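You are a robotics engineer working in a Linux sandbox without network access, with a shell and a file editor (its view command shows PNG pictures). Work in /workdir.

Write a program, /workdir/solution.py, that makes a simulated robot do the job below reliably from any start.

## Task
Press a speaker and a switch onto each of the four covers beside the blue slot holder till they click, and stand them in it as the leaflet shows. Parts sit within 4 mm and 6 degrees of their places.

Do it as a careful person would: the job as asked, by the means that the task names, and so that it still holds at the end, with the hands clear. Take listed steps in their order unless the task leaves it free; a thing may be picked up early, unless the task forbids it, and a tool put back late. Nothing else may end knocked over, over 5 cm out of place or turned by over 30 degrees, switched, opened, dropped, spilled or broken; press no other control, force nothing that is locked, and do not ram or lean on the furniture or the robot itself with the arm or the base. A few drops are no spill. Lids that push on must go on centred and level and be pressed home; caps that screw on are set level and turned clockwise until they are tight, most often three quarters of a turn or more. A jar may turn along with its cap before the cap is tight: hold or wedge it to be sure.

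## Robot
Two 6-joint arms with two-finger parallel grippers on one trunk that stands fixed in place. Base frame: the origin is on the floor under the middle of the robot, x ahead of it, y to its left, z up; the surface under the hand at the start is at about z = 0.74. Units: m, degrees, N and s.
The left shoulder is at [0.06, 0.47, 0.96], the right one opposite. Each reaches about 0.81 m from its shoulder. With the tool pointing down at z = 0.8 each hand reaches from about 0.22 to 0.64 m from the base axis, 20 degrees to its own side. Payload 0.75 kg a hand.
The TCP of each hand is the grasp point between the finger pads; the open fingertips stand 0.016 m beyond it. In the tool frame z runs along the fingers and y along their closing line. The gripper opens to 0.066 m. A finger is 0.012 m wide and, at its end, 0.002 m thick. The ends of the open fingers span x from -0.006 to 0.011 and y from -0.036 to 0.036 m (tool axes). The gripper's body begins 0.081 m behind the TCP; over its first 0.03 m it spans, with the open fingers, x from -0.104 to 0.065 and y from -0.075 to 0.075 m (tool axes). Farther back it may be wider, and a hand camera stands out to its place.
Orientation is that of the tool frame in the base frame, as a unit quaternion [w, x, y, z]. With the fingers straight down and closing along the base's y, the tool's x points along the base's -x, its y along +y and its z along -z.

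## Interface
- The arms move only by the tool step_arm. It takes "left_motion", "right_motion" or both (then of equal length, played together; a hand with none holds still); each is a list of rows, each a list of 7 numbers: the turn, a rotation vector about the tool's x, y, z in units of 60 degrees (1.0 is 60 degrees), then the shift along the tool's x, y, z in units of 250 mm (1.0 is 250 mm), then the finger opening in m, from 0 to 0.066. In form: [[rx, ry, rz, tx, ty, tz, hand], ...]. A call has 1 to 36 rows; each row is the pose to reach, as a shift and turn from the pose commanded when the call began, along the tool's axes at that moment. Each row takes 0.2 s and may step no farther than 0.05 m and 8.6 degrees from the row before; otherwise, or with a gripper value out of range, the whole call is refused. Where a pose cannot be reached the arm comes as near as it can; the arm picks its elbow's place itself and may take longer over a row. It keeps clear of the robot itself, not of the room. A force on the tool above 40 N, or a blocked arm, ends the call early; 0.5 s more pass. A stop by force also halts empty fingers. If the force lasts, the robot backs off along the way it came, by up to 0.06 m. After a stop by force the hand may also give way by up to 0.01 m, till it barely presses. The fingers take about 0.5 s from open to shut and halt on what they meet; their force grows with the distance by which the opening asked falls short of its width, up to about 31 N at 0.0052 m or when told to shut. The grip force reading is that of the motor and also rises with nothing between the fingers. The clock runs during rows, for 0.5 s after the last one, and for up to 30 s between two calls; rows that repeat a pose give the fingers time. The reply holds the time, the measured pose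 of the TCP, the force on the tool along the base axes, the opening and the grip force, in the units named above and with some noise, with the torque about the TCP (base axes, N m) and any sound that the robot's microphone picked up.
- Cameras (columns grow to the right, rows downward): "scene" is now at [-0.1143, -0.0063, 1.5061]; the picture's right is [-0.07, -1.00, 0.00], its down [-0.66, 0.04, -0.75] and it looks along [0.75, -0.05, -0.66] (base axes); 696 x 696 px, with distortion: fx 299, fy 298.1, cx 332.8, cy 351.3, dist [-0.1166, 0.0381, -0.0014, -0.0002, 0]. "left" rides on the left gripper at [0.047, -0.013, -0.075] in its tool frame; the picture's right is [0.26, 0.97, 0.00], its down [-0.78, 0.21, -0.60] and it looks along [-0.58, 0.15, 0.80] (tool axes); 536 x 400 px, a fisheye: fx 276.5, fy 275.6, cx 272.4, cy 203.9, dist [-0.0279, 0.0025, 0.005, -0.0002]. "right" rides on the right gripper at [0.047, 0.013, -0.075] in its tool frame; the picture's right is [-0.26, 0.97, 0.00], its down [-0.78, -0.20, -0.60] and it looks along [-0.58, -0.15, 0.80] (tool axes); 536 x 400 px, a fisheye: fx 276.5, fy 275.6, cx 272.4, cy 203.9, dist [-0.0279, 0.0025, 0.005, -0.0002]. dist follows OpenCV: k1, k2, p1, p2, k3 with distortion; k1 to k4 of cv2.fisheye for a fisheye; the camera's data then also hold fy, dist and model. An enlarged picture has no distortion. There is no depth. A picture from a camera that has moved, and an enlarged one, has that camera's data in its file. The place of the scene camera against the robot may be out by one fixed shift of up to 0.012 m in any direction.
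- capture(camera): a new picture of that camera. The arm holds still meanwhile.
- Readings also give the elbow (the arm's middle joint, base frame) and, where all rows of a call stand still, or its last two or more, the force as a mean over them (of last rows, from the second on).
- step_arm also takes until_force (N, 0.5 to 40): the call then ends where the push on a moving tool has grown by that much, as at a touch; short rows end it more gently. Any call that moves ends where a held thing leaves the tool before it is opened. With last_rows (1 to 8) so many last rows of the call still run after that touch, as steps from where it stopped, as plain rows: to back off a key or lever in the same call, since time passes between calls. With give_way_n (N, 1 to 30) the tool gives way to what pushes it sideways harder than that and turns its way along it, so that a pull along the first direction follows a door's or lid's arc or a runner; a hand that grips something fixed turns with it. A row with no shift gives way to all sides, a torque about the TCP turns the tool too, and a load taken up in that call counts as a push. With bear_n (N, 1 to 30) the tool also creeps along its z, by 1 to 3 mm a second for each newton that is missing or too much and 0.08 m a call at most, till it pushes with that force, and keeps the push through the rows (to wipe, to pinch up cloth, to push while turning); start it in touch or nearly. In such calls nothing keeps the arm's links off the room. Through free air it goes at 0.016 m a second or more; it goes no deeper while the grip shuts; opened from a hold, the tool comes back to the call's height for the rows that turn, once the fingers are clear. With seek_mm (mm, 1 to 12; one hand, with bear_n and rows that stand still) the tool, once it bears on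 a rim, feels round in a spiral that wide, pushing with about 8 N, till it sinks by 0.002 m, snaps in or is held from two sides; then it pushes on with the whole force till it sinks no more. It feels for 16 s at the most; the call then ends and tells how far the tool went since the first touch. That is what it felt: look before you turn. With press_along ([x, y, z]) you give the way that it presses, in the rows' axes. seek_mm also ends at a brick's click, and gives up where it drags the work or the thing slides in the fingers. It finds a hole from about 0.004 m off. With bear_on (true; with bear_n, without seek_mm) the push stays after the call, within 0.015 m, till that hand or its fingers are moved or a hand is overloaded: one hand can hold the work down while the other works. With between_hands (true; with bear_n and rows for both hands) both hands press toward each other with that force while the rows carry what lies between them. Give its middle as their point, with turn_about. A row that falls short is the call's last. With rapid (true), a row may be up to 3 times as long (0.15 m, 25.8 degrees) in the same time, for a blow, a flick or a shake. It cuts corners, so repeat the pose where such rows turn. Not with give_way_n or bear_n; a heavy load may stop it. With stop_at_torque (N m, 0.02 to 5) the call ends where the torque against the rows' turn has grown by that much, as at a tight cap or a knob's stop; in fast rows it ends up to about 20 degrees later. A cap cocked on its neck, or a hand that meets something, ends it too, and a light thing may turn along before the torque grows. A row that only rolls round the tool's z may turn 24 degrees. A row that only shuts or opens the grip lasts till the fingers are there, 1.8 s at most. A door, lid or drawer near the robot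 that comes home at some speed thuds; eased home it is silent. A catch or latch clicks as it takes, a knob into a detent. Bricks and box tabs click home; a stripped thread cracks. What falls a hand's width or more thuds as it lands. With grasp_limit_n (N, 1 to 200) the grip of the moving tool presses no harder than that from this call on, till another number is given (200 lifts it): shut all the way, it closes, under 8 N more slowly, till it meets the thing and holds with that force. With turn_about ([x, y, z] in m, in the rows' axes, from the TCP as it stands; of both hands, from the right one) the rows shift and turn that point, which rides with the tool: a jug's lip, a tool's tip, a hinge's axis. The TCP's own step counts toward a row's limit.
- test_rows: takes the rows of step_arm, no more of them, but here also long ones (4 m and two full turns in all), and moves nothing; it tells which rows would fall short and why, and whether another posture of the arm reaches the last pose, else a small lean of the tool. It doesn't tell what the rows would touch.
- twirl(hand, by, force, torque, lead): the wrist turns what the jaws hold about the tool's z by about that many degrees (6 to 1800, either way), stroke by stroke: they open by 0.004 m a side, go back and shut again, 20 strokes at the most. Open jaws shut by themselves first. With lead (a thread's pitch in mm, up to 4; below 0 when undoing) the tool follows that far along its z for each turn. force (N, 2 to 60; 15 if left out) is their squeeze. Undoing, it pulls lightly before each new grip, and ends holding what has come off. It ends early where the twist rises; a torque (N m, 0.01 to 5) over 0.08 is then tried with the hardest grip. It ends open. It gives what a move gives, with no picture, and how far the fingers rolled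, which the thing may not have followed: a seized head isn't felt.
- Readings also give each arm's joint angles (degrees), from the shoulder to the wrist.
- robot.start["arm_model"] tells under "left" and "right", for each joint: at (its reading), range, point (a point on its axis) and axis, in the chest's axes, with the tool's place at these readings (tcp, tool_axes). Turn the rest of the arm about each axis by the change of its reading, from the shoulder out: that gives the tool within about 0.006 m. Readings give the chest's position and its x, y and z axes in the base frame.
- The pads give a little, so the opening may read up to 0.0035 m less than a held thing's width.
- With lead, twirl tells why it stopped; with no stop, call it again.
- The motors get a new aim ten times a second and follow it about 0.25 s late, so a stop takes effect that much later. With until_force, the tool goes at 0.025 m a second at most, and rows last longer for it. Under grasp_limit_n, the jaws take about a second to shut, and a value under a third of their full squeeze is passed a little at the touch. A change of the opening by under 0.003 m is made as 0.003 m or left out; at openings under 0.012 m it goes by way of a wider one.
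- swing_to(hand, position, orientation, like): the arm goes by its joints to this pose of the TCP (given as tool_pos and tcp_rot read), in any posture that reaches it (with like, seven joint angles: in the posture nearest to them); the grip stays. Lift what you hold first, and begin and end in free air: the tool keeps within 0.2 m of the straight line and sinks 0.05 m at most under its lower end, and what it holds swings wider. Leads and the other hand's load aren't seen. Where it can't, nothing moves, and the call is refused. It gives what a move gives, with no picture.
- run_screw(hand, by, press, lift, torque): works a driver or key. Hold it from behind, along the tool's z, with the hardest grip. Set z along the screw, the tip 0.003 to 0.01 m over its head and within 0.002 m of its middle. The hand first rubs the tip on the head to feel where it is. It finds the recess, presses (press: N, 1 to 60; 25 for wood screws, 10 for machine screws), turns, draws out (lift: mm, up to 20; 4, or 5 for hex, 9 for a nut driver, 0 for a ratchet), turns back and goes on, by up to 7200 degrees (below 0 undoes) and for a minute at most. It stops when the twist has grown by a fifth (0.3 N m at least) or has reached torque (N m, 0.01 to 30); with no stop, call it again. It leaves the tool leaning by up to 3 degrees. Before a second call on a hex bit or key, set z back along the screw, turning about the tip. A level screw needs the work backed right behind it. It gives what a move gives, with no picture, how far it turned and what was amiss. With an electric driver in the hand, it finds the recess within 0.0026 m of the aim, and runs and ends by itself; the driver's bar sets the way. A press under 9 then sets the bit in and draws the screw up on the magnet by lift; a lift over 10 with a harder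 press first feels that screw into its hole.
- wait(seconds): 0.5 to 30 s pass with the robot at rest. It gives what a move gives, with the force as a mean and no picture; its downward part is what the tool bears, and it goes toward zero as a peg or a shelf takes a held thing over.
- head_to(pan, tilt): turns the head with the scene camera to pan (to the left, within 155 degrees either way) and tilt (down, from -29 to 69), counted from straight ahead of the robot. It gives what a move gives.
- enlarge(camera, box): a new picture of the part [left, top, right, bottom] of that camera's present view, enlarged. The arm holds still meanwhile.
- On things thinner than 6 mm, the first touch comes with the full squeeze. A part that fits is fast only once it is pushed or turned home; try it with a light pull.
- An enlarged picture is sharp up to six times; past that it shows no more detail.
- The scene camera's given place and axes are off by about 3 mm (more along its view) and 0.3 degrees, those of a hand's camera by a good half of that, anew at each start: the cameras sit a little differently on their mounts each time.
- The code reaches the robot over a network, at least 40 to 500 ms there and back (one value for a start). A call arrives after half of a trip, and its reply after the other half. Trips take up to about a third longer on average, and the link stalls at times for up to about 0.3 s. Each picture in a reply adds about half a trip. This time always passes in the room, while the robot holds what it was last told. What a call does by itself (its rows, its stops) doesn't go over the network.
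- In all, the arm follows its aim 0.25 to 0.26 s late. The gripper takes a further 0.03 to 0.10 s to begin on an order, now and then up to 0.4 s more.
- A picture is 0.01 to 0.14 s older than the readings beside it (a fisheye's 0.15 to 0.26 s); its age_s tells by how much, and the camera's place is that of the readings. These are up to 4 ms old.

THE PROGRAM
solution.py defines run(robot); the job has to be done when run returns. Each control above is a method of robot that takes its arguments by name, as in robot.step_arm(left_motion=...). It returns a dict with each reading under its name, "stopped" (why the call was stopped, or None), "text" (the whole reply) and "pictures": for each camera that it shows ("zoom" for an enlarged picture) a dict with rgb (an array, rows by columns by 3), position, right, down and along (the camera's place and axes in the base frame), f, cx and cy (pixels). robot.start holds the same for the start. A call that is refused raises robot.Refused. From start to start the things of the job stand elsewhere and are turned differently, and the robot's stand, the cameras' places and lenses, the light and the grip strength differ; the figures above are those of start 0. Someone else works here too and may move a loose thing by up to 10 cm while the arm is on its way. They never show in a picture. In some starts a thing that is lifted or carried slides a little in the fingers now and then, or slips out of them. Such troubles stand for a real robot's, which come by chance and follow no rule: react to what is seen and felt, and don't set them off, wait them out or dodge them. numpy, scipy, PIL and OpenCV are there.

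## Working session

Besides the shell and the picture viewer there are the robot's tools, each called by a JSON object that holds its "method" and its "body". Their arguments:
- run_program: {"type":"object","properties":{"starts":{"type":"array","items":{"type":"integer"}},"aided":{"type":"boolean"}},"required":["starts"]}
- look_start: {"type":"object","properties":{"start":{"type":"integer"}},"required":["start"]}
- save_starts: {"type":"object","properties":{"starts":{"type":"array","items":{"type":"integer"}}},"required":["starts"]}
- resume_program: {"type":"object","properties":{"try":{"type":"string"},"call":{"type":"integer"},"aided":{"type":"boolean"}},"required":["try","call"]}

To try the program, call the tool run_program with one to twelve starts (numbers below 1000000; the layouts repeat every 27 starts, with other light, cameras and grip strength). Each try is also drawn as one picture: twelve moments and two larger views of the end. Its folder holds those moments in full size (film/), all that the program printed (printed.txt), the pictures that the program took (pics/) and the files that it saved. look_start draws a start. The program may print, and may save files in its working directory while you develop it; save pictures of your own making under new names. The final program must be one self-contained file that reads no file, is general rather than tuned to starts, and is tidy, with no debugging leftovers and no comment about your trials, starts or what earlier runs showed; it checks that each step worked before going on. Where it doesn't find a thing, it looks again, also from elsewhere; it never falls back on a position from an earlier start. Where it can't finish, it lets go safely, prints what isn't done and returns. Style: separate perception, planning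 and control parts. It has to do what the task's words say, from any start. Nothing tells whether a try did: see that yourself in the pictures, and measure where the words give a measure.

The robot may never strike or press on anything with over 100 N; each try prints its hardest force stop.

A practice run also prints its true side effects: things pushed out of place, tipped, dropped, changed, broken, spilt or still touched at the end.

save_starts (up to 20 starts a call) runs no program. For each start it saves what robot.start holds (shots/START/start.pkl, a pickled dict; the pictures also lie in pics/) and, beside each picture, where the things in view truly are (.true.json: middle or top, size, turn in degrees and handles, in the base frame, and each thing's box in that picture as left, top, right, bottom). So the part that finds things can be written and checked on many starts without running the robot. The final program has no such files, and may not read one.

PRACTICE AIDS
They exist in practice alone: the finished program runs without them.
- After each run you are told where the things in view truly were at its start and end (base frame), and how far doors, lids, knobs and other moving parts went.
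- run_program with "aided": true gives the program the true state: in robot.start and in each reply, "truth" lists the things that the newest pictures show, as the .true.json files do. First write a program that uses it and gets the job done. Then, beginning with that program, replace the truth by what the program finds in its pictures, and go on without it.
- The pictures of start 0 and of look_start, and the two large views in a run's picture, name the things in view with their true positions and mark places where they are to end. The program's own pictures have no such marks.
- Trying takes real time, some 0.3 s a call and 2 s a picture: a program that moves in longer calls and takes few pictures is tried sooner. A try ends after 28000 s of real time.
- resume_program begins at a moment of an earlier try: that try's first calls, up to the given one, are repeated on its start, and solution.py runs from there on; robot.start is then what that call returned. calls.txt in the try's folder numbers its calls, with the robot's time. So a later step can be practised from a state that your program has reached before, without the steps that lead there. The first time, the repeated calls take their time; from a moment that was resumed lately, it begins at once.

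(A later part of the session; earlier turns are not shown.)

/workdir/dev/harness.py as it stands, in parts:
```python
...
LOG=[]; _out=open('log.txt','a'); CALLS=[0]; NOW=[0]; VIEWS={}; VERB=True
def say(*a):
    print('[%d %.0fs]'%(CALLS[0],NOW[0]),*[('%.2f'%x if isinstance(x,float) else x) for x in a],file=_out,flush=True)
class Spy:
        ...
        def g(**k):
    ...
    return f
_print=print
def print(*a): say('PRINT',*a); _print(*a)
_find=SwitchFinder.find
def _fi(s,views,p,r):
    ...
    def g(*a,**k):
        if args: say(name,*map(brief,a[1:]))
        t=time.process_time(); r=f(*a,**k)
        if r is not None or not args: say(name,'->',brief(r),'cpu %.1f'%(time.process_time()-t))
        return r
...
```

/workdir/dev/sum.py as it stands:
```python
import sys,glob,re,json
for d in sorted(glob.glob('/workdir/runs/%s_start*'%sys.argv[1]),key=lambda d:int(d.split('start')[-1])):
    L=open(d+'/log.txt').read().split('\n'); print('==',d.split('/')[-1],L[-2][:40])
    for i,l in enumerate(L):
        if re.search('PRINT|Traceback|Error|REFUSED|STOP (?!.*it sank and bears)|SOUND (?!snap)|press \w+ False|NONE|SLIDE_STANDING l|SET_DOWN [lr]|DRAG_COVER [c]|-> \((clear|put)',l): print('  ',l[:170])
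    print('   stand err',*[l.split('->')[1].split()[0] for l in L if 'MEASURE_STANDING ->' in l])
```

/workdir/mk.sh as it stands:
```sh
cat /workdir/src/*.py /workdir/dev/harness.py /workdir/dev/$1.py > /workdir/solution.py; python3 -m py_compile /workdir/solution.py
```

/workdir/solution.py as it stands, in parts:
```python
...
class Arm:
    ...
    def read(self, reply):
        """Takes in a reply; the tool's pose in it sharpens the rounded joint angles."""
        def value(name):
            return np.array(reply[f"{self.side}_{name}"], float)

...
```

{"method": "run_program", "body": {"starts": [0,1,2,3,4,5], "aided": true}}

```text
start 0: the program crashed; ended at 6 s after 4 calls; force stops 0; side effects: none; picture: runs/032_start0/film.png
truly, at the start (base frame, m): bare safe cover middle [0.399, -0.056, 0.749], turned -87.0 degrees; bare safe cover middle [0.402, -0.232, 0.749], turned -159.0 degrees; bare safe cover middle [0.603, -0.055, 0.749], turned -84.0 degrees; bare safe cover middle [0.626, -0.212, 0.749], turned -93.0 degrees; green safe speaker middle [0.4, 0.172, 0.756], turned -90.0 degrees; silver power switch middle [0.307, 0.181, 0.743], turned -80.0 degrees; green safe speaker middle [0.4, 0.136, 0.756], turned -90.0 degrees; silver power switch middle [0.302, 0.112, 0.743], turned 73.0 degrees; green safe speaker middle [0.4, 0.1, 0.756], turned -90.0 degrees; silver power switch middle [0.302, 0.053, 0.743], turned 77.0 degrees; green safe speaker middle [0.4, 0.064, 0.756], turned -90.0 degrees; silver power switch middle [0.358, 0.064, 0.757], turned -90.0 degrees; white parts board middle [0.378, 0.118, 0.747], turned -90.0 degrees; grey tray middle [0.415, 0.305, 0.751], turned -90.0 degrees
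truly, at the end (base frame, m): bare safe cover middle [0.399, -0.056, 0.749], turned -87.0 degrees; bare safe cover middle [0.402, -0.232, 0.749], turned -159.0 degrees; bare safe cover middle [0.603, -0.055, 0.749], turned -84.0 degrees; bare safe cover middle [0.626, -0.212, 0.749], turned -93.0 degrees; green safe speaker middle [0.4, 0.172, 0.756], turned -90.0 degrees; silver power switch middle [0.307, 0.181, 0.743], turned -80.0 degrees; green safe speaker middle [0.4, 0.136, 0.756], turned -90.0 degrees; silver power switch middle [0.302, 0.112, 0.743], turned 73.0 degrees; green safe speaker middle [0.4, 0.1, 0.756], turned -90.0 degrees; silver power switch middle [0.302, 0.053, 0.743], turned 77.0 degrees; green safe speaker middle [0.4, 0.064, 0.756], turned -90.0 degrees; silver power switch middle [0.358, 0.064, 0.757], turned -90.0 degrees; green test cell middle [0.66, 0.395, 0.765], turned -90.0 degrees; green test cell middle [0.66, 0.34, 0.765], turned -90.0 degrees; green test cell middle [0.615, 0.43, 0.765], turned -90.0 degrees; leaflet middle [0.854, 0.425, 0.873], turned -90.0 degrees
Traceback (most recent call last):
  File "solution.py", line 2425, in run
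    try: experiment(robot)
         ~~~~~~~~~~^^^^^^^
  File "solution.py", line 2429, in experiment
    def experiment(robot): _run(robot)
                           ~~~~^^^^^^^
  File "solution.py", line 2310, in run
    job.work()
    ~~~~~~~~^^
  File "solution.py", line 2290, in work
    self.prepare()
    ~~~~~~~~~~~~^^
  File "solution.py", line 1914, in prepare
    arm.grip(44)
    ~~~~~~~~^^^^
  File "solution.py", line 2392, in _g
    def _g(s,*a): _grip(s,*a); say('  grip',s.side,a,'->',float(s.opening))
                               ~~~^^^^^^^^^^^^^^^^^^^^^^^^^^^^^^^^^^^^^^^^^
  File "solution.py", line 2317, in say
    print('[%d %.0fs]'%(CALLS[0],NOW[0]),*[('%.2f'%x if isinstance(x,float) else x) for x in a],file=_out,flush=True)
    ~~~~~^^^^^^^^^^^^^^^^^^^^^^^^^^^^^^^^^^^^^^^^^^^^^^^^^^^^^^^^^^^^^^^^^^^^^^^^^^^^^^^^^^^^^^^^^^^^^^^^^^^^^^^^^^^^
TypeError: print() got an unexpected keyword argument 'file'

During handling of the above exception, another exception occurred:

Traceback (most recent call last):
  File "solution.py", line 2426, in run
    except Exception: say(traceback.format_exc()); _print(traceback.format_exc()[-300:])
                      ~~~^^^^^^^^^^^^^^^^^^^^^^^^
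  File "solution.py", line 2317, in say
    print('[%d %.0fs]'%(CALLS[0],NOW[0]),*[('%.2f'%x if isinstance(x,float) else x) for x in a],file=_out,flush=True)
    ~~~~~^^^^^^^^^^^^^^^^^^^^^^^^^^^^^^^^^^^^^^^^^^^^^^^^^^^^^^^^^^^^^^^^^^^^^^^^^^^^^^^^^^^^^^^^^^^^^^^^^^^^^^^^^^^^
TypeError: print() got an unexpected keyword argument 'file'

During handling of the above exception, another exception occurred:

Traceback (most recent call last):
  File "solution.py", line 2427, in run
    finally: dump(); say('END cpu',time.process_time())
                     ~~~^^^^^^^^^^^^^^^^^^^^^^^^^^^^^^^
  File "solution.py", line 2317, in say
    print('[%d %.0fs]'%(CALLS[0],NOW[0]),*[('%.2f'%x if isinstance(x,float) else x) for x in a],file=_out,flush=True)
    ~~~~~^^^^^^^^^^^^^^^^^^^^^^^^^^^^^^^^^^^^^^^^^^^^^^^^^^^^^^^^^^^^^^^^^^^^^^^^^^^^^^^^^^^^^^^^^^^^^^^^^^^^^^^^^^^^
TypeError: print() got an unexpected keyword argument 'file'

start 1: the program crashed; ended at 7 s after 4 calls; force stops 0; side effects: none; picture: runs/032_start1/film.png
truly, at the start (base frame, m): bare safe cover middle [0.417, -0.116, 0.749], turned -85.0 degrees; bare safe cover middle [0.413, -0.292, 0.749], turned -70.0 degrees; bare safe cover middle [0.599, -0.071, 0.749], turned -10.0 degrees; bare safe cover middle [0.643, -0.284, 0.749], turned -44.0 degrees; green safe speaker middle [0.403, 0.166, 0.756], turned -86.0 degrees; silver power switch middle [0.332, 0.141, 0.747], turned -150.0 degrees; green safe speaker middle [0.406, 0.13, 0.756], turned -86.0 degrees; silver power switch middle [0.297, 0.098, 0.743], turned -163.0 degrees; green safe speaker middle [0.408, 0.094, 0.756], turned -86.0 degrees; silver power switch middle [0.337, -0.014, 0.743], turned -168.0 degrees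; green safe speaker middle [0.411, 0.058, 0.756], turned -86.0 degrees; silver power switch middle [0.369, 0.056, 0.757], turned -86.0 degrees; white parts board middle [0.385, 0.111, 0.747], turned -86.0 degrees; grey tray middle [0.415, 0.305, 0.751], turned -90.0 degrees
truly, at the end (base frame, m): bare safe cover middle [0.417, -0.116, 0.749], turned -85.0 degrees; bare safe cover middle [0.413, -0.292, 0.749], turned -70.0 degrees; bare safe cover middle [0.599, -0.071, 0.749], turned -10.0 degrees; bare safe cover middle [0.643, -0.284, 0.749], turned -44.0 degrees; green safe speaker middle [0.403, 0.166, 0.756], turned -86.0 degrees; silver power switch middle [0.332, 0.141, 0.747], turned -150.0 degrees; green safe speaker middle [0.406, 0.13, 0.756], turned -86.0 degrees; silver power switch middle [0.297, 0.098, 0.743], turned -163.0 degrees; green safe speaker middle [0.408, 0.094, 0.756], turned -86.0 degrees; silver power switch middle [0.337, -0.014, 0.743], turned -168.0 degrees; green safe speaker middle [0.411, 0.058, 0.756], turned -86.0 degrees; silver power switch middle [0.369, 0.056, 0.757], turned -86.0 degrees; green test cell middle [0.66, 0.395, 0.765], turned -90.0 degrees; green test cell middle [0.615, 0.43, 0.765], turned -90.0 degrees; green test cell middle [0.66, 0.34, 0.765], turned -90.0 degrees; leaflet middle [0.854, 0.425, 0.873], turned -90.0 degrees
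Traceback (most recent call last):
  File "solution.py", line 2425, in run
    try: experiment(robot)
         ~~~~~~~~~~^^^^^^^
  File "solution.py", line 2429, in experiment
    def experiment(robot): _run(robot)
                           ~~~~^^^^^^^
  File "solution.py", line 2310, in run
    job.work()
    ~~~~~~~~^^
  File "solution.py", line 2290, in work
    self.prepare()
    ~~~~~~~~~~~~^^
  File "solution.py", line 1914, in prepare
    arm.grip(44)
    ~~~~~~~~^^^^
  File "solution.py", line 2392, in _g
    def _g(s,*a): _grip(s,*a); say('  grip',s.side,a,'->',float(s.opening))
                               ~~~^^^^^^^^^^^^^^^^^^^^^^^^^^^^^^^^^^^^^^^^^
  File "solution.py", line 2317, in say
    print('[%d %.0fs]'%(CALLS[0],NOW[0]),*[('%.2f'%x if isinstance(x,float) else x) for x in a],file=_out,flush=True)
    ~~~~~^^^^^^^^^^^^^^^^^^^^^^^^^^^^^^^^^^^^^^^^^^^^^^^^^^^^^^^^^^^^^^^^^^^^^^^^^^^^^^^^^^^^^^^^^^^^^^^^^^^^^^^^^^^^
TypeError: print() got an unexpected keyword argument 'file'

During handling of the above exception, another exception occurred:

Traceback (most recent call last):
  File "solution.py", line 2426, in run
    except Exception: say(traceback.format_exc()); _print(traceback.format_exc()[-300:])
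                      ~~~^^^^^^^^^^^^^^^^^^^^^^^^
  File "solution.py", line 2317, in say
    print('[%d %.0fs]'%(CALLS[0],NOW[0]),*[('%.2f'%x if isinstance(x,float) else x) for x in a],file=_out,flush=True)
    ~~~~~^^^^^^^^^^^^^^^^^^^^^^^^^^^^^^^^^^^^^^^^^^^^^^^^^^^^^^^^^^^^^^^^^^^^^^^^^^^^^^^^^^^^^^^^^^^^^^^^^^^^^^^^^^^^
TypeError: print() got an unexpected keyword argument 'file'

During handling of the above exception, another exception occurred:

Traceback (most recent call last):
  File "solution.py", line 2427, in run
    finally: dump(); say('END cpu',time.process_time())
                     ~~~^^^^^^^^^^^^^^^^^^^^^^^^^^^^^^^
  File "solution.py", line 2317, in say
    print('[%d %.0fs]'%(CALLS[0],NOW[0]),*[('%.2f'%x if isinstance(x,float) else x) for x in a],file=_out,flush=True)
    ~~~~~^^^^^^^^^^^^^^^^^^^^^^^^^^^^^^^^^^^^^^^^^^^^^^^^^^^^^^^^^^^^^^^^^^^^^^^^^^^^^^^^^^^^^^^^^^^^^^^^^^^^^^^^^^^^
TypeError: print() got an unexpected keyword argument 'file'

start 2: the program crashed; ended at 6 s after 4 calls; force stops 0; side effects: none; picture: runs/032_start2/film.png
truly, at the start (base frame, m): bare safe cover middle [0.394, -0.043, 0.749], turned -89.0 degrees; bare safe cover middle [0.387, -0.255, 0.749], turned -165.0 degrees; bare safe cover middle [0.572, -0.051, 0.749], turned -87.0 degrees; bare safe cover middle [0.587, -0.21, 0.749], turned 0.0 degrees; green safe speaker middle [0.4, 0.169, 0.756], turned -91.0 degrees; silver power switch middle [0.311, 0.18, 0.743], turned -82.0 degrees; green safe speaker middle [0.399, 0.133, 0.756], turned -91.0 degrees; silver power switch middle [0.357, 0.133, 0.757], turned -91.0 degrees; green safe speaker middle [0.399, 0.097, 0.756], turned -91.0 degrees; silver power switch middle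 [0.3, 0.056, 0.743], turned 90.0 degrees; green safe speaker middle [0.398, 0.061, 0.756], turned -91.0 degrees; silver power switch middle [0.318, 0.111, 0.743], turned 51.0 degrees; white parts board middle [0.377, 0.115, 0.747], turned -91.0 degrees; grey tray middle [0.415, 0.305, 0.751], turned -90.0 degrees
truly, at the end (base frame, m): bare safe cover middle [0.394, -0.043, 0.749], turned -89.0 degrees; bare safe cover middle [0.387, -0.255, 0.749], turned -165.0 degrees; bare safe cover middle [0.572, -0.051, 0.749], turned -87.0 degrees; bare safe cover middle [0.587, -0.21, 0.749], turned 0.0 degrees; green safe speaker middle [0.4, 0.169, 0.756], turned -91.0 degrees; silver power switch middle [0.311, 0.18, 0.743], turned -82.0 degrees; green safe speaker middle [0.399, 0.133, 0.756], turned -91.0 degrees; silver power switch middle [0.357, 0.133, 0.757], turned -91.0 degrees; green safe speaker middle [0.399, 0.097, 0.756], turned -91.0 degrees; silver power switch middle [0.3, 0.056, 0.743], turned 90.0 degrees; green safe speaker middle [0.398, 0.061, 0.756], turned -91.0 degrees; silver power switch middle [0.318, 0.111, 0.743], turned 51.0 degrees; green test cell middle [0.66, 0.34, 0.765], turned -90.0 degrees; green test cell middle [0.66, 0.395, 0.765], turned -90.0 degrees; green test cell middle [0.615, 0.43, 0.765], turned -90.0 degrees; white parts board middle [0.377, 0.115, 0.747], turned -91.0 degrees
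Traceback (most recent call last):
  File "solution.py", line 2425, in run
    try: experiment(robot)
         ~~~~~~~~~~^^^^^^^
  File "solution.py", line 2429, in experiment
    def experiment(robot): _run(robot)
                           ~~~~^^^^^^^
  File "solution.py", line 2310, in run
    job.work()
    ~~~~~~~~^^
  File "solution.py", line 2290, in work
    self.prepare()
    ~~~~~~~~~~~~^^
  File "solution.py", line 1914, in prepare
    arm.grip(44)
    ~~~~~~~~^^^^
  File "solution.py", line 2392, in _g
    def _g(s,*a): _grip(s,*a); say('  grip',s.side,a,'->',float(s.opening))
                               ~~~^^^^^^^^^^^^^^^^^^^^^^^^^^^^^^^^^^^^^^^^^
  File "solution.py", line 2317, in say
    print('[%d %.0fs]'%(CALLS[0],NOW[0]),*[('%.2f'%x if isinstance(x,float) else x) for x in a],file=_out,flush=True)
    ~~~~~^^^^^^^^^^^^^^^^^^^^^^^^^^^^^^^^^^^^^^^^^^^^^^^^^^^^^^^^^^^^^^^^^^^^^^^^^^^^^^^^^^^^^^^^^^^^^^^^^^^^^^^^^^^^
TypeError: print() got an unexpected keyword argument 'file'

During handling of the above exception, another exception occurred:

Traceback (most recent call last):
  File "solution.py", line 2426, in run
    except Exception: say(traceback.format_exc()); _print(traceback.format_exc()[-300:])
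                      ~~~^^^^^^^^^^^^^^^^^^^^^^^^
  File "solution.py", line 2317, in say
    print('[%d %.0fs]'%(CALLS[0],NOW[0]),*[('%.2f'%x if isinstance(x,float) else x) for x in a],file=_out,flush=True)
    ~~~~~^^^^^^^^^^^^^^^^^^^^^^^^^^^^^^^^^^^^^^^^^^^^^^^^^^^^^^^^^^^^^^^^^^^^^^^^^^^^^^^^^^^^^^^^^^^^^^^^^^^^^^^^^^^^
TypeError: print() got an unexpected keyword argument 'file'

During handling of the above exception, another exception occurred:

Traceback (most recent call last):
  File "solution.py", line 2427, in run
    finally: dump(); say('END cpu',time.process_time())
                     ~~~^^^^^^^^^^^^^^^^^^^^^^^^^^^^^^^
  File "solution.py", line 2317, in say
    print('[%d %.0fs]'%(CALLS[0],NOW[0]),*[('%.2f'%x if isinstance(x,float) else x) for x in a],file=_out,flush=True)
    ~~~~~^^^^^^^^^^^^^^^^^^^^^^^^^^^^^^^^^^^^^^^^^^^^^^^^^^^^^^^^^^^^^^^^^^^^^^^^^^^^^^^^^^^^^^^^^^^^^^^^^^^^^^^^^^^^
TypeError: print() got an unexpected keyword argument 'file'

start 3: the program crashed; ended at 6 s after 4 calls; force stops 0; side effects: none; picture: runs/032_start3/film.png
truly, at the start (base frame, m): bare safe cover middle [0.398, 0.041, 0.749], turned -95.0 degrees; bare safe cover middle [0.405, -0.115, 0.749], turned -90.0 degrees; bare safe cover middle [0.604, 0.04, 0.749], turned -92.0 degrees; bare safe cover middle [0.585, -0.115, 0.749], turned -90.0 degrees; green safe speaker middle [0.417, 0.274, 0.756], turned -94.0 degrees; silver power switch middle [0.362, 0.286, 0.749], turned 83.0 degrees; green safe speaker middle [0.415, 0.238, 0.756], turned -94.0 degrees; silver power switch middle [0.31, 0.25, 0.743], turned 16.0 degrees; green safe speaker middle [0.412, 0.202, 0.756], turned -94.0 degrees; silver power switch middle [0.31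, 0.144, 0.743], turned 17.0 degrees; green safe speaker middle [0.409, 0.166, 0.756], turned -94.0 degrees; silver power switch middle [0.305, 0.2, 0.743], turned 156.0 degrees; white parts board middle [0.391, 0.221, 0.747], turned -94.0 degrees; grey tray middle [0.415, 0.405, 0.751], turned -90.0 degrees; green test cell middle [0.66, 0.44, 0.765], turned -90.0 degrees; green test cell middle [0.615, 0.53, 0.765], turned -90.0 degrees
truly, at the end (base frame, m): bare safe cover middle [0.398, 0.041, 0.749], turned -95.0 degrees; bare safe cover middle [0.405, -0.115, 0.749], turned -90.0 degrees; bare safe cover middle [0.604, 0.04, 0.749], turned -92.0 degrees; bare safe cover middle [0.585, -0.115, 0.749], turned -90.0 degrees; green safe speaker middle [0.417, 0.274, 0.756], turned -94.0 degrees; silver power switch middle [0.362, 0.286, 0.749], turned 83.0 degrees; green safe speaker middle [0.415, 0.238, 0.756], turned -94.0 degrees; silver power switch middle [0.31, 0.25, 0.743], turned 16.0 degrees; green safe speaker middle [0.412, 0.202, 0.756], turned -94.0 degrees; silver power switch middle [0.31, 0.144, 0.743], turned 17.0 degrees; green safe speaker middle [0.409, 0.166, 0.756], turned -94.0 degrees; silver power switch middle [0.305, 0.2, 0.743], turned 156.0 degrees; green test cell middle [0.66, 0.44, 0.765], turned -90.0 degrees; white parts board middle [0.391, 0.221, 0.747], turned -94.0 degrees; green test cell middle [0.66, 0.495, 0.765], turned -90.0 degrees; green test cell middle [0.615, 0.53, 0.765], turned -90.0 degrees
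Traceback (most recent call last):
  File "solution.py", line 2425, in run
    try: experiment(robot)
         ~~~~~~~~~~^^^^^^^
  File "solution.py", line 2429, in experiment
    def experiment(robot): _run(robot)
                           ~~~~^^^^^^^
  File "solution.py", line 2310, in run
    job.work()
    ~~~~~~~~^^
  File "solution.py", line 2290, in work
    self.prepare()
    ~~~~~~~~~~~~^^
  File "solution.py", line 1914, in prepare
    arm.grip(44)
    ~~~~~~~~^^^^
  File "solution.py", line 2392, in _g
    def _g(s,*a): _grip(s,*a); say('  grip',s.side,a,'->',float(s.opening))
                               ~~~^^^^^^^^^^^^^^^^^^^^^^^^^^^^^^^^^^^^^^^^^
  File "solution.py", line 2317, in say
    print('[%d %.0fs]'%(CALLS[0],NOW[0]),*[('%.2f'%x if isinstance(x,float) else x) for x in a],file=_out,flush=True)
    ~~~~~^^^^^^^^^^^^^^^^^^^^^^^^^^^^^^^^^^^^^^^^^^^^^^^^^^^^^^^^^^^^^^^^^^^^^^^^^^^^^^^^^^^^^^^^^^^^^^^^^^^^^^^^^^^^
TypeError: print() got an unexpected keyword argument 'file'

During handling of the above exception, another exception occurred:

Traceback (most recent call last):
  File "solution.py", line 2426, in run
    except Exception: say(traceback.format_exc()); _print(traceback.format_exc()[-300:])
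                      ~~~^^^^^^^^^^^^^^^^^^^^^^^^
  File "solution.py", line 2317, in say
    print('[%d %.0fs]'%(CALLS[0],NOW[0]),*[('%.2f'%x if isinstance(x,float) else x) for x in a],file=_out,flush=True)
    ~~~~~^^^^^^^^^^^^^^^^^^^^^^^^^^^^^^^^^^^^^^^^^^^^^^^^^^^^^^^^^^^^^^^^^^^^^^^^^^^^^^^^^^^^^^^^^^^^^^^^^^^^^^^^^^^^
TypeError: print() got an unexpected keyword argument 'file'

During handling of the above exception, another exception occurred:

Traceback (most recent call last):
  File "solution.py", line 2427, in run
    finally: dump(); say('END cpu',time.process_time())
                     ~~~^^^^^^^^^^^^^^^^^^^^^^^^^^^^^^^
  File "solution.py", line 2317, in say
    print('[%d %.0fs]'%(CALLS[0],NOW[0]),*[('%.2f'%x if isinstance(x,float) else x) for x in a],file=_out,flush=True)
    ~~~~~^^^^^^^^^^^^^^^^^^^^^^^^^^^^^^^^^^^^^^^^^^^^^^^^^^^^^^^^^^^^^^^^^^^^^^^^^^^^^^^^^^^^^^^^^^^^^^^^^^^^^^^^^^^^
TypeError: print() got an unexpected keyword argument 'file'

start 4: the program crashed; ended at 6 s after 4 calls; force stops 0; side effects: none; picture: runs/032_start4/film.png
truly, at the start (base frame, m): bare safe cover middle [0.355, -0.11, 0.749], turned -90.0 degrees; bare safe cover middle [0.367, -0.264, 0.749], turned -176.0 degrees; bare safe cover middle [0.598, -0.097, 0.749], turned -7.0 degrees; bare safe cover middle [0.553, -0.299, 0.749], turned -27.0 degrees; green safe speaker middle [0.368, 0.103, 0.756], turned -89.0 degrees; silver power switch middle [0.254, 0.133, 0.743], turned -35.0 degrees; green safe speaker middle [0.369, 0.067, 0.756], turned -89.0 degrees; silver power switch middle [0.29, 0.142, 0.743], turned -130.0 degrees; green safe speaker middle [0.369, 0.031, 0.756], turned -89.0 degrees; silver power switch middle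 [0.265, 0.036, 0.743], turned -163.0 degrees; green safe speaker middle [0.37, -0.005, 0.756], turned -89.0 degrees; silver power switch middle [0.32, 0.044, 0.749], turned -92.0 degrees; white parts board middle [0.347, 0.049, 0.747], turned -89.0 degrees; grey tray middle [0.365, 0.255, 0.751], turned -90.0 degrees; green test cell middle [0.61, 0.29, 0.765], turned -90.0 degrees; green test cell middle [0.565, 0.38, 0.765], turned -90.0 degrees
truly, at the end (base frame, m): bare safe cover middle [0.355, -0.11, 0.749], turned -90.0 degrees; bare safe cover middle [0.367, -0.264, 0.749], turned -176.0 degrees; bare safe cover middle [0.598, -0.097, 0.749], turned -7.0 degrees; bare safe cover middle [0.553, -0.299, 0.749], turned -27.0 degrees; green safe speaker middle [0.368, 0.103, 0.756], turned -89.0 degrees; silver power switch middle [0.254, 0.133, 0.743], turned -35.0 degrees; green safe speaker middle [0.369, 0.067, 0.756], turned -89.0 degrees; silver power switch middle [0.29, 0.142, 0.743], turned -130.0 degrees; green safe speaker middle [0.369, 0.031, 0.756], turned -89.0 degrees; silver power switch middle [0.265, 0.036, 0.743], turned -163.0 degrees; green safe speaker middle [0.37, -0.005, 0.756], turned -89.0 degrees; silver power switch middle [0.32, 0.044, 0.749], turned -92.0 degrees; leaflet middle [0.804, 0.375, 0.873], turned -90.0 degrees; green test cell middle [0.61, 0.345, 0.765], turned -90.0 degrees; green test cell middle [0.565, 0.38, 0.765], turned -90.0 degrees; green test cell middle [0.61, 0.29, 0.765], turned -90.0 degrees
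Traceback (most recent call last):
  File "solution.py", line 2425, in run
    try: experiment(robot)
         ~~~~~~~~~~^^^^^^^
  File "solution.py", line 2429, in experiment
    def experiment(robot): _run(robot)
                           ~~~~^^^^^^^
  File "solution.py", line 2310, in run
    job.work()
    ~~~~~~~~^^
  File "solution.py", line 2290, in work
    self.prepare()
    ~~~~~~~~~~~~^^
  File "solution.py", line 1914, in prepare
    arm.grip(44)
    ~~~~~~~~^^^^
  File "solution.py", line 2392, in _g
    def _g(s,*a): _grip(s,*a); say('  grip',s.side,a,'->',float(s.opening))
                               ~~~^^^^^^^^^^^^^^^^^^^^^^^^^^^^^^^^^^^^^^^^^
  File "solution.py", line 2317, in say
    print('[%d %.0fs]'%(CALLS[0],NOW[0]),*[('%.2f'%x if isinstance(x,float) else x) for x in a],file=_out,flush=True)
    ~~~~~^^^^^^^^^^^^^^^^^^^^^^^^^^^^^^^^^^^^^^^^^^^^^^^^^^^^^^^^^^^^^^^^^^^^^^^^^^^^^^^^^^^^^^^^^^^^^^^^^^^^^^^^^^^^
TypeError: print() got an unexpected keyword argument 'file'

During handling of the above exception, another exception occurred:

Traceback (most recent call last):
  File "solution.py", line 2426, in run
    except Exception: say(traceback.format_exc()); _print(traceback.format_exc()[-300:])
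                      ~~~^^^^^^^^^^^^^^^^^^^^^^^^
  File "solution.py", line 2317, in say
    print('[%d %.0fs]'%(CALLS[0],NOW[0]),*[('%.2f'%x if isinstance(x,float) else x) for x in a],file=_out,flush=True)
    ~~~~~^^^^^^^^^^^^^^^^^^^^^^^^^^^^^^^^^^^^^^^^^^^^^^^^^^^^^^^^^^^^^^^^^^^^^^^^^^^^^^^^^^^^^^^^^^^^^^^^^^^^^^^^^^^^
TypeError: print() got an unexpected keyword argument 'file'

During handling of the above exception, another exception occurred:

Traceback (most recent call last):
  File "solution.py", line 2427, in run
    finally: dump(); say('END cpu',time.process_time())
                     ~~~^^^^^^^^^^^^^^^^^^^^^^^^^^^^^^^
  File "solution.py", line 2317, in say
    print('[%d %.0fs]'%(CALLS[0],NOW[0]),*[('%.2f'%x if isinstance(x,float) else x) for x in a],file=_out,flush=True)
    ~~~~~^^^^^^^^^^^^^^^^^^^^^^^^^^^^^^^^^^^^^^^^^^^^^^^^^^^^^^^^^^^^^^^^^^^^^^^^^^^^^^^^^^^^^^^^^^^^^^^^^^^^^^^^^^^^
TypeError: print() got an unexpected keyword argument 'file'

start 5: the program crashed; ended at 6 s after 4 calls; force stops 0; side effects: none; picture: runs/032_start5/film.png
truly, at the start (base frame, m): bare safe cover middle [0.385, -0.058, 0.749], turned -85.0 degrees; bare safe cover middle [0.393, -0.211, 0.749], turned -93.0 degrees; bare safe cover middle [0.599, -0.056, 0.749], turned -93.0 degrees; bare safe cover middle [0.594, -0.21, 0.749], turned -93.0 degrees; green safe speaker middle [0.403, 0.165, 0.756], turned -92.0 degrees; silver power switch middle [0.361, 0.166, 0.757], turned -92.0 degrees; green safe speaker middle [0.402, 0.129, 0.756], turned -92.0 degrees; silver power switch middle [0.301, 0.211, 0.743], turned 30.0 degrees; green safe speaker middle [0.401, 0.093, 0.756], turned -92.0 degrees; silver power switch middle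 [0.331, 0.097, 0.747], turned -170.0 degrees; green safe speaker middle [0.4, 0.057, 0.756], turned -92.0 degrees; silver power switch middle [0.305, 0.049, 0.743], turned -52.0 degrees; grey tray middle [0.415, 0.305, 0.751], turned -90.0 degrees; white parts board middle [0.38, 0.112, 0.747], turned -92.0 degrees; green test cell middle [0.66, 0.34, 0.765], turned -90.0 degrees; green test cell middle [0.615, 0.43, 0.765], turned -90.0 degrees
truly, at the end (base frame, m): bare safe cover middle [0.385, -0.058, 0.749], turned -85.0 degrees; bare safe cover middle [0.393, -0.211, 0.749], turned -93.0 degrees; bare safe cover middle [0.599, -0.056, 0.749], turned -93.0 degrees; bare safe cover middle [0.594, -0.21, 0.749], turned -93.0 degrees; green safe speaker middle [0.403, 0.165, 0.756], turned -92.0 degrees; silver power switch middle [0.361, 0.166, 0.757], turned -92.0 degrees; green safe speaker middle [0.402, 0.129, 0.756], turned -92.0 degrees; silver power switch middle [0.301, 0.211, 0.743], turned 30.0 degrees; green safe speaker middle [0.401, 0.093, 0.756], turned -92.0 degrees; silver power switch middle [0.331, 0.097, 0.747], turned -170.0 degrees; green safe speaker middle [0.4, 0.057, 0.756], turned -92.0 degrees; silver power switch middle [0.305, 0.049, 0.743], turned -52.0 degrees; white parts board middle [0.38, 0.112, 0.747], turned -92.0 degrees; green test cell middle [0.66, 0.395, 0.765], turned -90.0 degrees; green test cell middle [0.66, 0.34, 0.765], turned -90.0 degrees; green test cell middle [0.615, 0.43, 0.765], turned -90.0 degrees
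Traceback (most recent call last):
  File "solution.py", line 2425, in run
    try: experiment(robot)
         ~~~~~~~~~~^^^^^^^
  File "solution.py", line 2429, in experiment
    def experiment(robot): _run(robot)
                           ~~~~^^^^^^^
  File "solution.py", line 2310, in run
    job.work()
    ~~~~~~~~^^
  File "solution.py", line 2290, in work
    self.prepare()
    ~~~~~~~~~~~~^^
  File "solution.py", line 1914, in prepare
    arm.grip(44)
    ~~~~~~~~^^^^
  File "solution.py", line 2392, in _g
    def _g(s,*a): _grip(s,*a); say('  grip',s.side,a,'->',float(s.opening))
                               ~~~^^^^^^^^^^^^^^^^^^^^^^^^^^^^^^^^^^^^^^^^^
  File "solution.py", line 2317, in say
    print('[%d %.0fs]'%(CALLS[0],NOW[0]),*[('%.2f'%x if isinstance(x,float) else x) for x in a],file=_out,flush=True)
    ~~~~~^^^^^^^^^^^^^^^^^^^^^^^^^^^^^^^^^^^^^^^^^^^^^^^^^^^^^^^^^^^^^^^^^^^^^^^^^^^^^^^^^^^^^^^^^^^^^^^^^^^^^^^^^^^^
TypeError: print() got an unexpected keyword argument 'file'

During handling of the above exception, another exception occurred:

Traceback (most recent call last):
  File "solution.py", line 2426, in run
    except Exception: say(traceback.format_exc()); _print(traceback.format_exc()[-300:])
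                      ~~~^^^^^^^^^^^^^^^^^^^^^^^^
  File "solution.py", line 2317, in say
    print('[%d %.0fs]'%(CALLS[0],NOW[0]),*[('%.2f'%x if isinstance(x,float) else x) for x in a],file=_out,flush=True)
    ~~~~~^^^^^^^^^^^^^^^^^^^^^^^^^^^^^^^^^^^^^^^^^^^^^^^^^^^^^^^^^^^^^^^^^^^^^^^^^^^^^^^^^^^^^^^^^^^^^^^^^^^^^^^^^^^^
TypeError: print() got an unexpected keyword argument 'file'

During handling of the above exception, another exception occurred:

Traceback (most recent call last):
  File "solution.py", line 2427, in run
    finally: dump(); say('END cpu',time.process_time())
                     ~~~^^^^^^^^^^^^^^^^^^^^^^^^^^^^^^^
  File "solution.py", line 2317, in say
    print('[%d %.0fs]'%(CALLS[0],NOW[0]),*[('%.2f'%x if isinstance(x,float) else x) for x in a],file=_out,flush=True)
    ~~~~~^^^^^^^^^^^^^^^^^^^^^^^^^^^^^^^^^^^^^^^^^^^^^^^^^^^^^^^^^^^^^^^^^^^^^^^^^^^^^^^^^^^^^^^^^^^^^^^^^^^^^^^^^^^^
TypeError: print() got an unexpected keyword argument 'file'
```

```bash
cd /workdir && python3 - <<'E'
s=open('dev/harness.py').read()
s=s.replace("_print=print\n","").replace("def say(*a):\n    print(","_print=print\ndef say(*a):\n    _print(")
s=s.replace("_print(traceback.format_exc()[-300:])","_print(traceback.format_exc()[-120:])")
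s=s.replace("def print(*a): say('PRINT',*a); _print(*a)","def print(*a): say('PRINT',*a)")
open('dev/harness.py','w').write(s)
E
cat > dev/lint.py <<'E'
import ast,builtins,sys,symtable,os,tempfile,runpy,pickle
src=open('/workdir/solution.py').read(); t=symtable.symtable(src,'s','exec'); G={s.get_name() for s in t.get_symbols() if s.is_assigned() or s.is_imported() or s.is_namespace()}
def walk(t):
    for s in t.get_symbols():
        if s.is_global() and s.is_referenced() and s.get_name() not in G and not hasattr(builtins,s.get_name()) and s.get_name()!='__file__': print('undefined',s.get_name(),'in',t.get_name())
    for c in t.get_children(): walk(c)
walk(t)
tree=ast.parse(src); defined={n.name for n in ast.walk(tree) if isinstance(n,ast.FunctionDef)}|{n.attr for n in ast.walk(tree) if isinstance(n,ast.Attribute) and isinstance(n.ctx,ast.Store)}|{t.id for c in ast.walk(tree) if isinstance(c,ast.ClassDef) for a in c.body if isinstance(a,ast.Assign) for t in a.targets if isinstance(t,ast.Name)}
for n in ast.walk(tree):
    if isinstance(n,ast.Attribute) and isinstance(n.value,ast.Name) and n.value.id in('self','arm','scene','job','space','taker','giver','cover','part','grasp') and n.attr not in defined and not n.attr.startswith('__'): print('no attribute',n.value.id,n.attr,n.lineno)
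d=tempfile.mkdtemp()+'/x_start0'; os.mkdir(d); os.chdir(d); g=runpy.run_path('/workdir/solution.py')
if 'say' in g: g['say']('x',1.0); g['print']('y')
E
echo 'python3 /workdir/dev/lint.py' >> mk.sh; sh mk.sh x21
```

```text
no attribute part size 991
no attribute part shape 992
```

{"method": "run_program", "body": {"starts": [1,3], "aided": true}}

```text
start 1: the program ran to its end; ended at 3769 s after 1904 calls; force stops 0; side effects: none; picture: runs/033_start1/film.png
truly, at the start (base frame, m): bare safe cover middle [0.417, -0.116, 0.749], turned -85.0 degrees; bare safe cover middle [0.413, -0.292, 0.749], turned -70.0 degrees; bare safe cover middle [0.599, -0.071, 0.749], turned -10.0 degrees; bare safe cover middle [0.643, -0.284, 0.749], turned -44.0 degrees; green safe speaker middle [0.403, 0.166, 0.756], turned -86.0 degrees; silver power switch middle [0.332, 0.141, 0.747], turned -150.0 degrees; green safe speaker middle [0.406, 0.13, 0.756], turned -86.0 degrees; silver power switch middle [0.297, 0.098, 0.743], turned -163.0 degrees; green safe speaker middle [0.408, 0.094, 0.756], turned -86.0 degrees; silver power switch middle [0.337, -0.014, 0.743], turned -168.0 degrees; green safe speaker middle [0.411, 0.058, 0.756], turned -86.0 degrees; silver power switch middle [0.369, 0.056, 0.757], turned -86.0 degrees; white parts board middle [0.385, 0.111, 0.747], turned -86.0 degrees; grey tray middle [0.415, 0.305, 0.751], turned -90.0 degrees
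truly, at the end (base frame, m): bare safe cover middle [0.624, 0.111, 0.821], turned -90.0 degrees; bare safe cover middle [0.581, 0.11, 0.821], turned -90.0 degrees; bare safe cover middle [0.599, -0.071, 0.749], turned -10.0 degrees; bare safe cover middle [0.359, -0.044, 0.749], turned 90.0 degrees; green safe speaker middle [0.408, 0.165, 0.756], turned -87.0 degrees; silver power switch middle [0.337, 0.139, 0.743], turned 180.0 degrees; green safe speaker middle [0.303, -0.008, 0.758], turned 90.0 degrees; silver power switch middle [0.477, -0.098, 0.747], turned -28.0 degrees; green safe speaker middle [0.587, 0.074, 0.878], turned -90.0 degrees; silver power switch middle [0.581, 0.065, 0.813], turned -90.0 degrees; green safe speaker middle [0.627, 0.075, 0.878], turned -90.0 degrees; silver power switch middle [0.624, 0.066, 0.813], turned -90.0 degrees; yellow cloth middle [0.452, 0.537, 0.756], its own corners [[0.421, 0.619, 0.741], [0.372, 0.531, 0.76], [0.416, 0.433, 0.741], [0.537, 0.543, 0.741]], 30% lying open; grey tray middle [0.415, 0.305, 0.751], turned -90.0 degrees; green circuit board middle [0.535, -0.467, 0.752], turned -90.0 degrees; red door shell middle [0.535, -0.634, 0.748], turned -90.0 degrees

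start 3: the program ran to its end; ended at 501 s after 333 calls; force stops 0; side effects: wj switch1 is still touched; picture: runs/033_start3/film.png
truly, at the start (base frame, m): bare safe cover middle [0.398, 0.041, 0.749], turned -95.0 degrees; bare safe cover middle [0.405, -0.115, 0.749], turned -90.0 degrees; bare safe cover middle [0.604, 0.04, 0.749], turned -92.0 degrees; bare safe cover middle [0.585, -0.115, 0.749], turned -90.0 degrees; green safe speaker middle [0.417, 0.274, 0.756], turned -94.0 degrees; silver power switch middle [0.362, 0.286, 0.749], turned 83.0 degrees; green safe speaker middle [0.415, 0.238, 0.756], turned -94.0 degrees; silver power switch middle [0.31, 0.25, 0.743], turned 16.0 degrees; green safe speaker middle [0.412, 0.202, 0.756], turned -94.0 degrees; silver power switch middle [0.31, 0.144, 0.743], turned 17.0 degrees; green safe speaker middle [0.409, 0.166, 0.756], turned -94.0 degrees; silver power switch middle [0.305, 0.2, 0.743], turned 156.0 degrees; white parts board middle [0.391, 0.221, 0.747], turned -94.0 degrees; grey tray middle [0.415, 0.405, 0.751], turned -90.0 degrees; green test cell middle [0.66, 0.44, 0.765], turned -90.0 degrees; green test cell middle [0.615, 0.53, 0.765], turned -90.0 degrees
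truly, at the end (base frame, m): bare safe cover middle [0.626, 0.211, 0.821], turned -90.0 degrees; bare safe cover middle [0.348, 0.027, 0.749], turned -180.0 degrees; bare safe cover middle [0.604, 0.04, 0.749], turned -92.0 degrees; bare safe cover middle [0.585, -0.115, 0.749], turned -90.0 degrees; green safe speaker middle [0.417, 0.274, 0.756], turned -94.0 degrees; silver power switch middle [0.362, 0.286, 0.749], turned 82.0 degrees; green safe speaker middle [0.415, 0.238, 0.756], turned -94.0 degrees; silver power switch middle [0.38, 0.029, 1.081], turned 76.0 degrees; green safe speaker middle [0.313, -0.029, 0.758], turned 180.0 degrees; silver power switch middle [0.626, 0.166, 0.813], turned -90.0 degrees; green safe speaker middle [0.632, 0.175, 0.878], turned -90.0 degrees; silver power switch middle [0.324, 0.024, 0.749], turned 177.0 degrees; red door shell middle [0.535, -0.534, 0.748], turned -90.0 degrees; green circuit board middle [0.535, -0.367, 0.752], turned -90.0 degrees; white parts board middle [0.391, 0.221, 0.747], turned -94.0 degrees; number five key middle [0.653, -0.488, 0.751], turned -90.0 degrees
```

```bash
cd /workdir; python3 dev/sum.py 033 | cut -c1-150 | awk '{k=$0; sub(/^ *\[[^]]*\]/,"",k); gsub(/[-0-9. ]/,"",k); if(c[k]++<4) print}'
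```

```text
== 033_start1 [1904 3768s] END cpu 703.85
   [41 63s] plan_next_cover -> (clear glint<[333.5 -14.4 745. ] 0> <[355. -45. 740.] 90>) cpu 1.4
   [59 105s] SET_DOWN right (<[355. -45. 740.] 90>)
   [276 485s] DRAG_COVER cover<[ 638.1 -284.8  740. ] -44> right <[-43.5 -57.   17.4] -116> [-59.1 -10.4   0. ]
   [359 638s] PRINT Trying again: the left hand missed a switch.
   [387 700s] PRINT Trying again: the left hand missed a switch.
   [426 769s] PRINT Trying again: the right arm cannot reach [374.   2. 786.].
   [429 773s] SET_DOWN right
   [482 887s] SET_DOWN right ()
   [525 978s] SET_DOWN right ()
   [569 1072s] SET_DOWN right ()
   [610 1160s] SET_DOWN right ()
   [1188 2328s] PRINT Trying again: a switch is not where it was.
   [1904 3768s] PRINT Not done: 2 of 4 covers stand in the holder; the next has speaker on it.
   stand err -1.64 -0.77
== 033_start3 [333 500s] END cpu 71.02
   [223 342s]   press right False [-1.6 -3.  -4.9 -2.   1.1 -1.6]
   [229 346s] PRINT Trying again: a cover is not where it was.
   [232 349s] SET_DOWN right
   [286 452s] PRINT Trying again: a switch is not where it was.
   [294 463s] SET_DOWN left
   [294 463s] PRINT Trying again: there is no room to lay the switch down.
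   [297 466s] SET_DOWN left
   [297 466s] PRINT Trying again: there is no room to lay the switch down.
   [300 469s] SET_DOWN left
   [300 469s] PRINT Trying again: there is no room to lay the switch down.
   [303 472s] SET_DOWN left
   [303 472s] PRINT Trying again: there is no room to lay the switch down.
   [333 500s] PRINT Not done: 1 of 4 covers stand in the holder; the next has speaker on it.
   stand err -1.09/workdir/dev/sum.py:5: SyntaxWarning: invalid escape sequence '\w'
  if re.search('PRINT|Traceback|Error|REFUSED|STOP (?!.*it sank and bears)|SOUND (?!snap)|press \w+ False|NONE|SLIDE_STANDING l|SET_DOWN [lr]|DRAG_COVER [c]|-> \((clear|put)',l): print('  ',l[:170])
```

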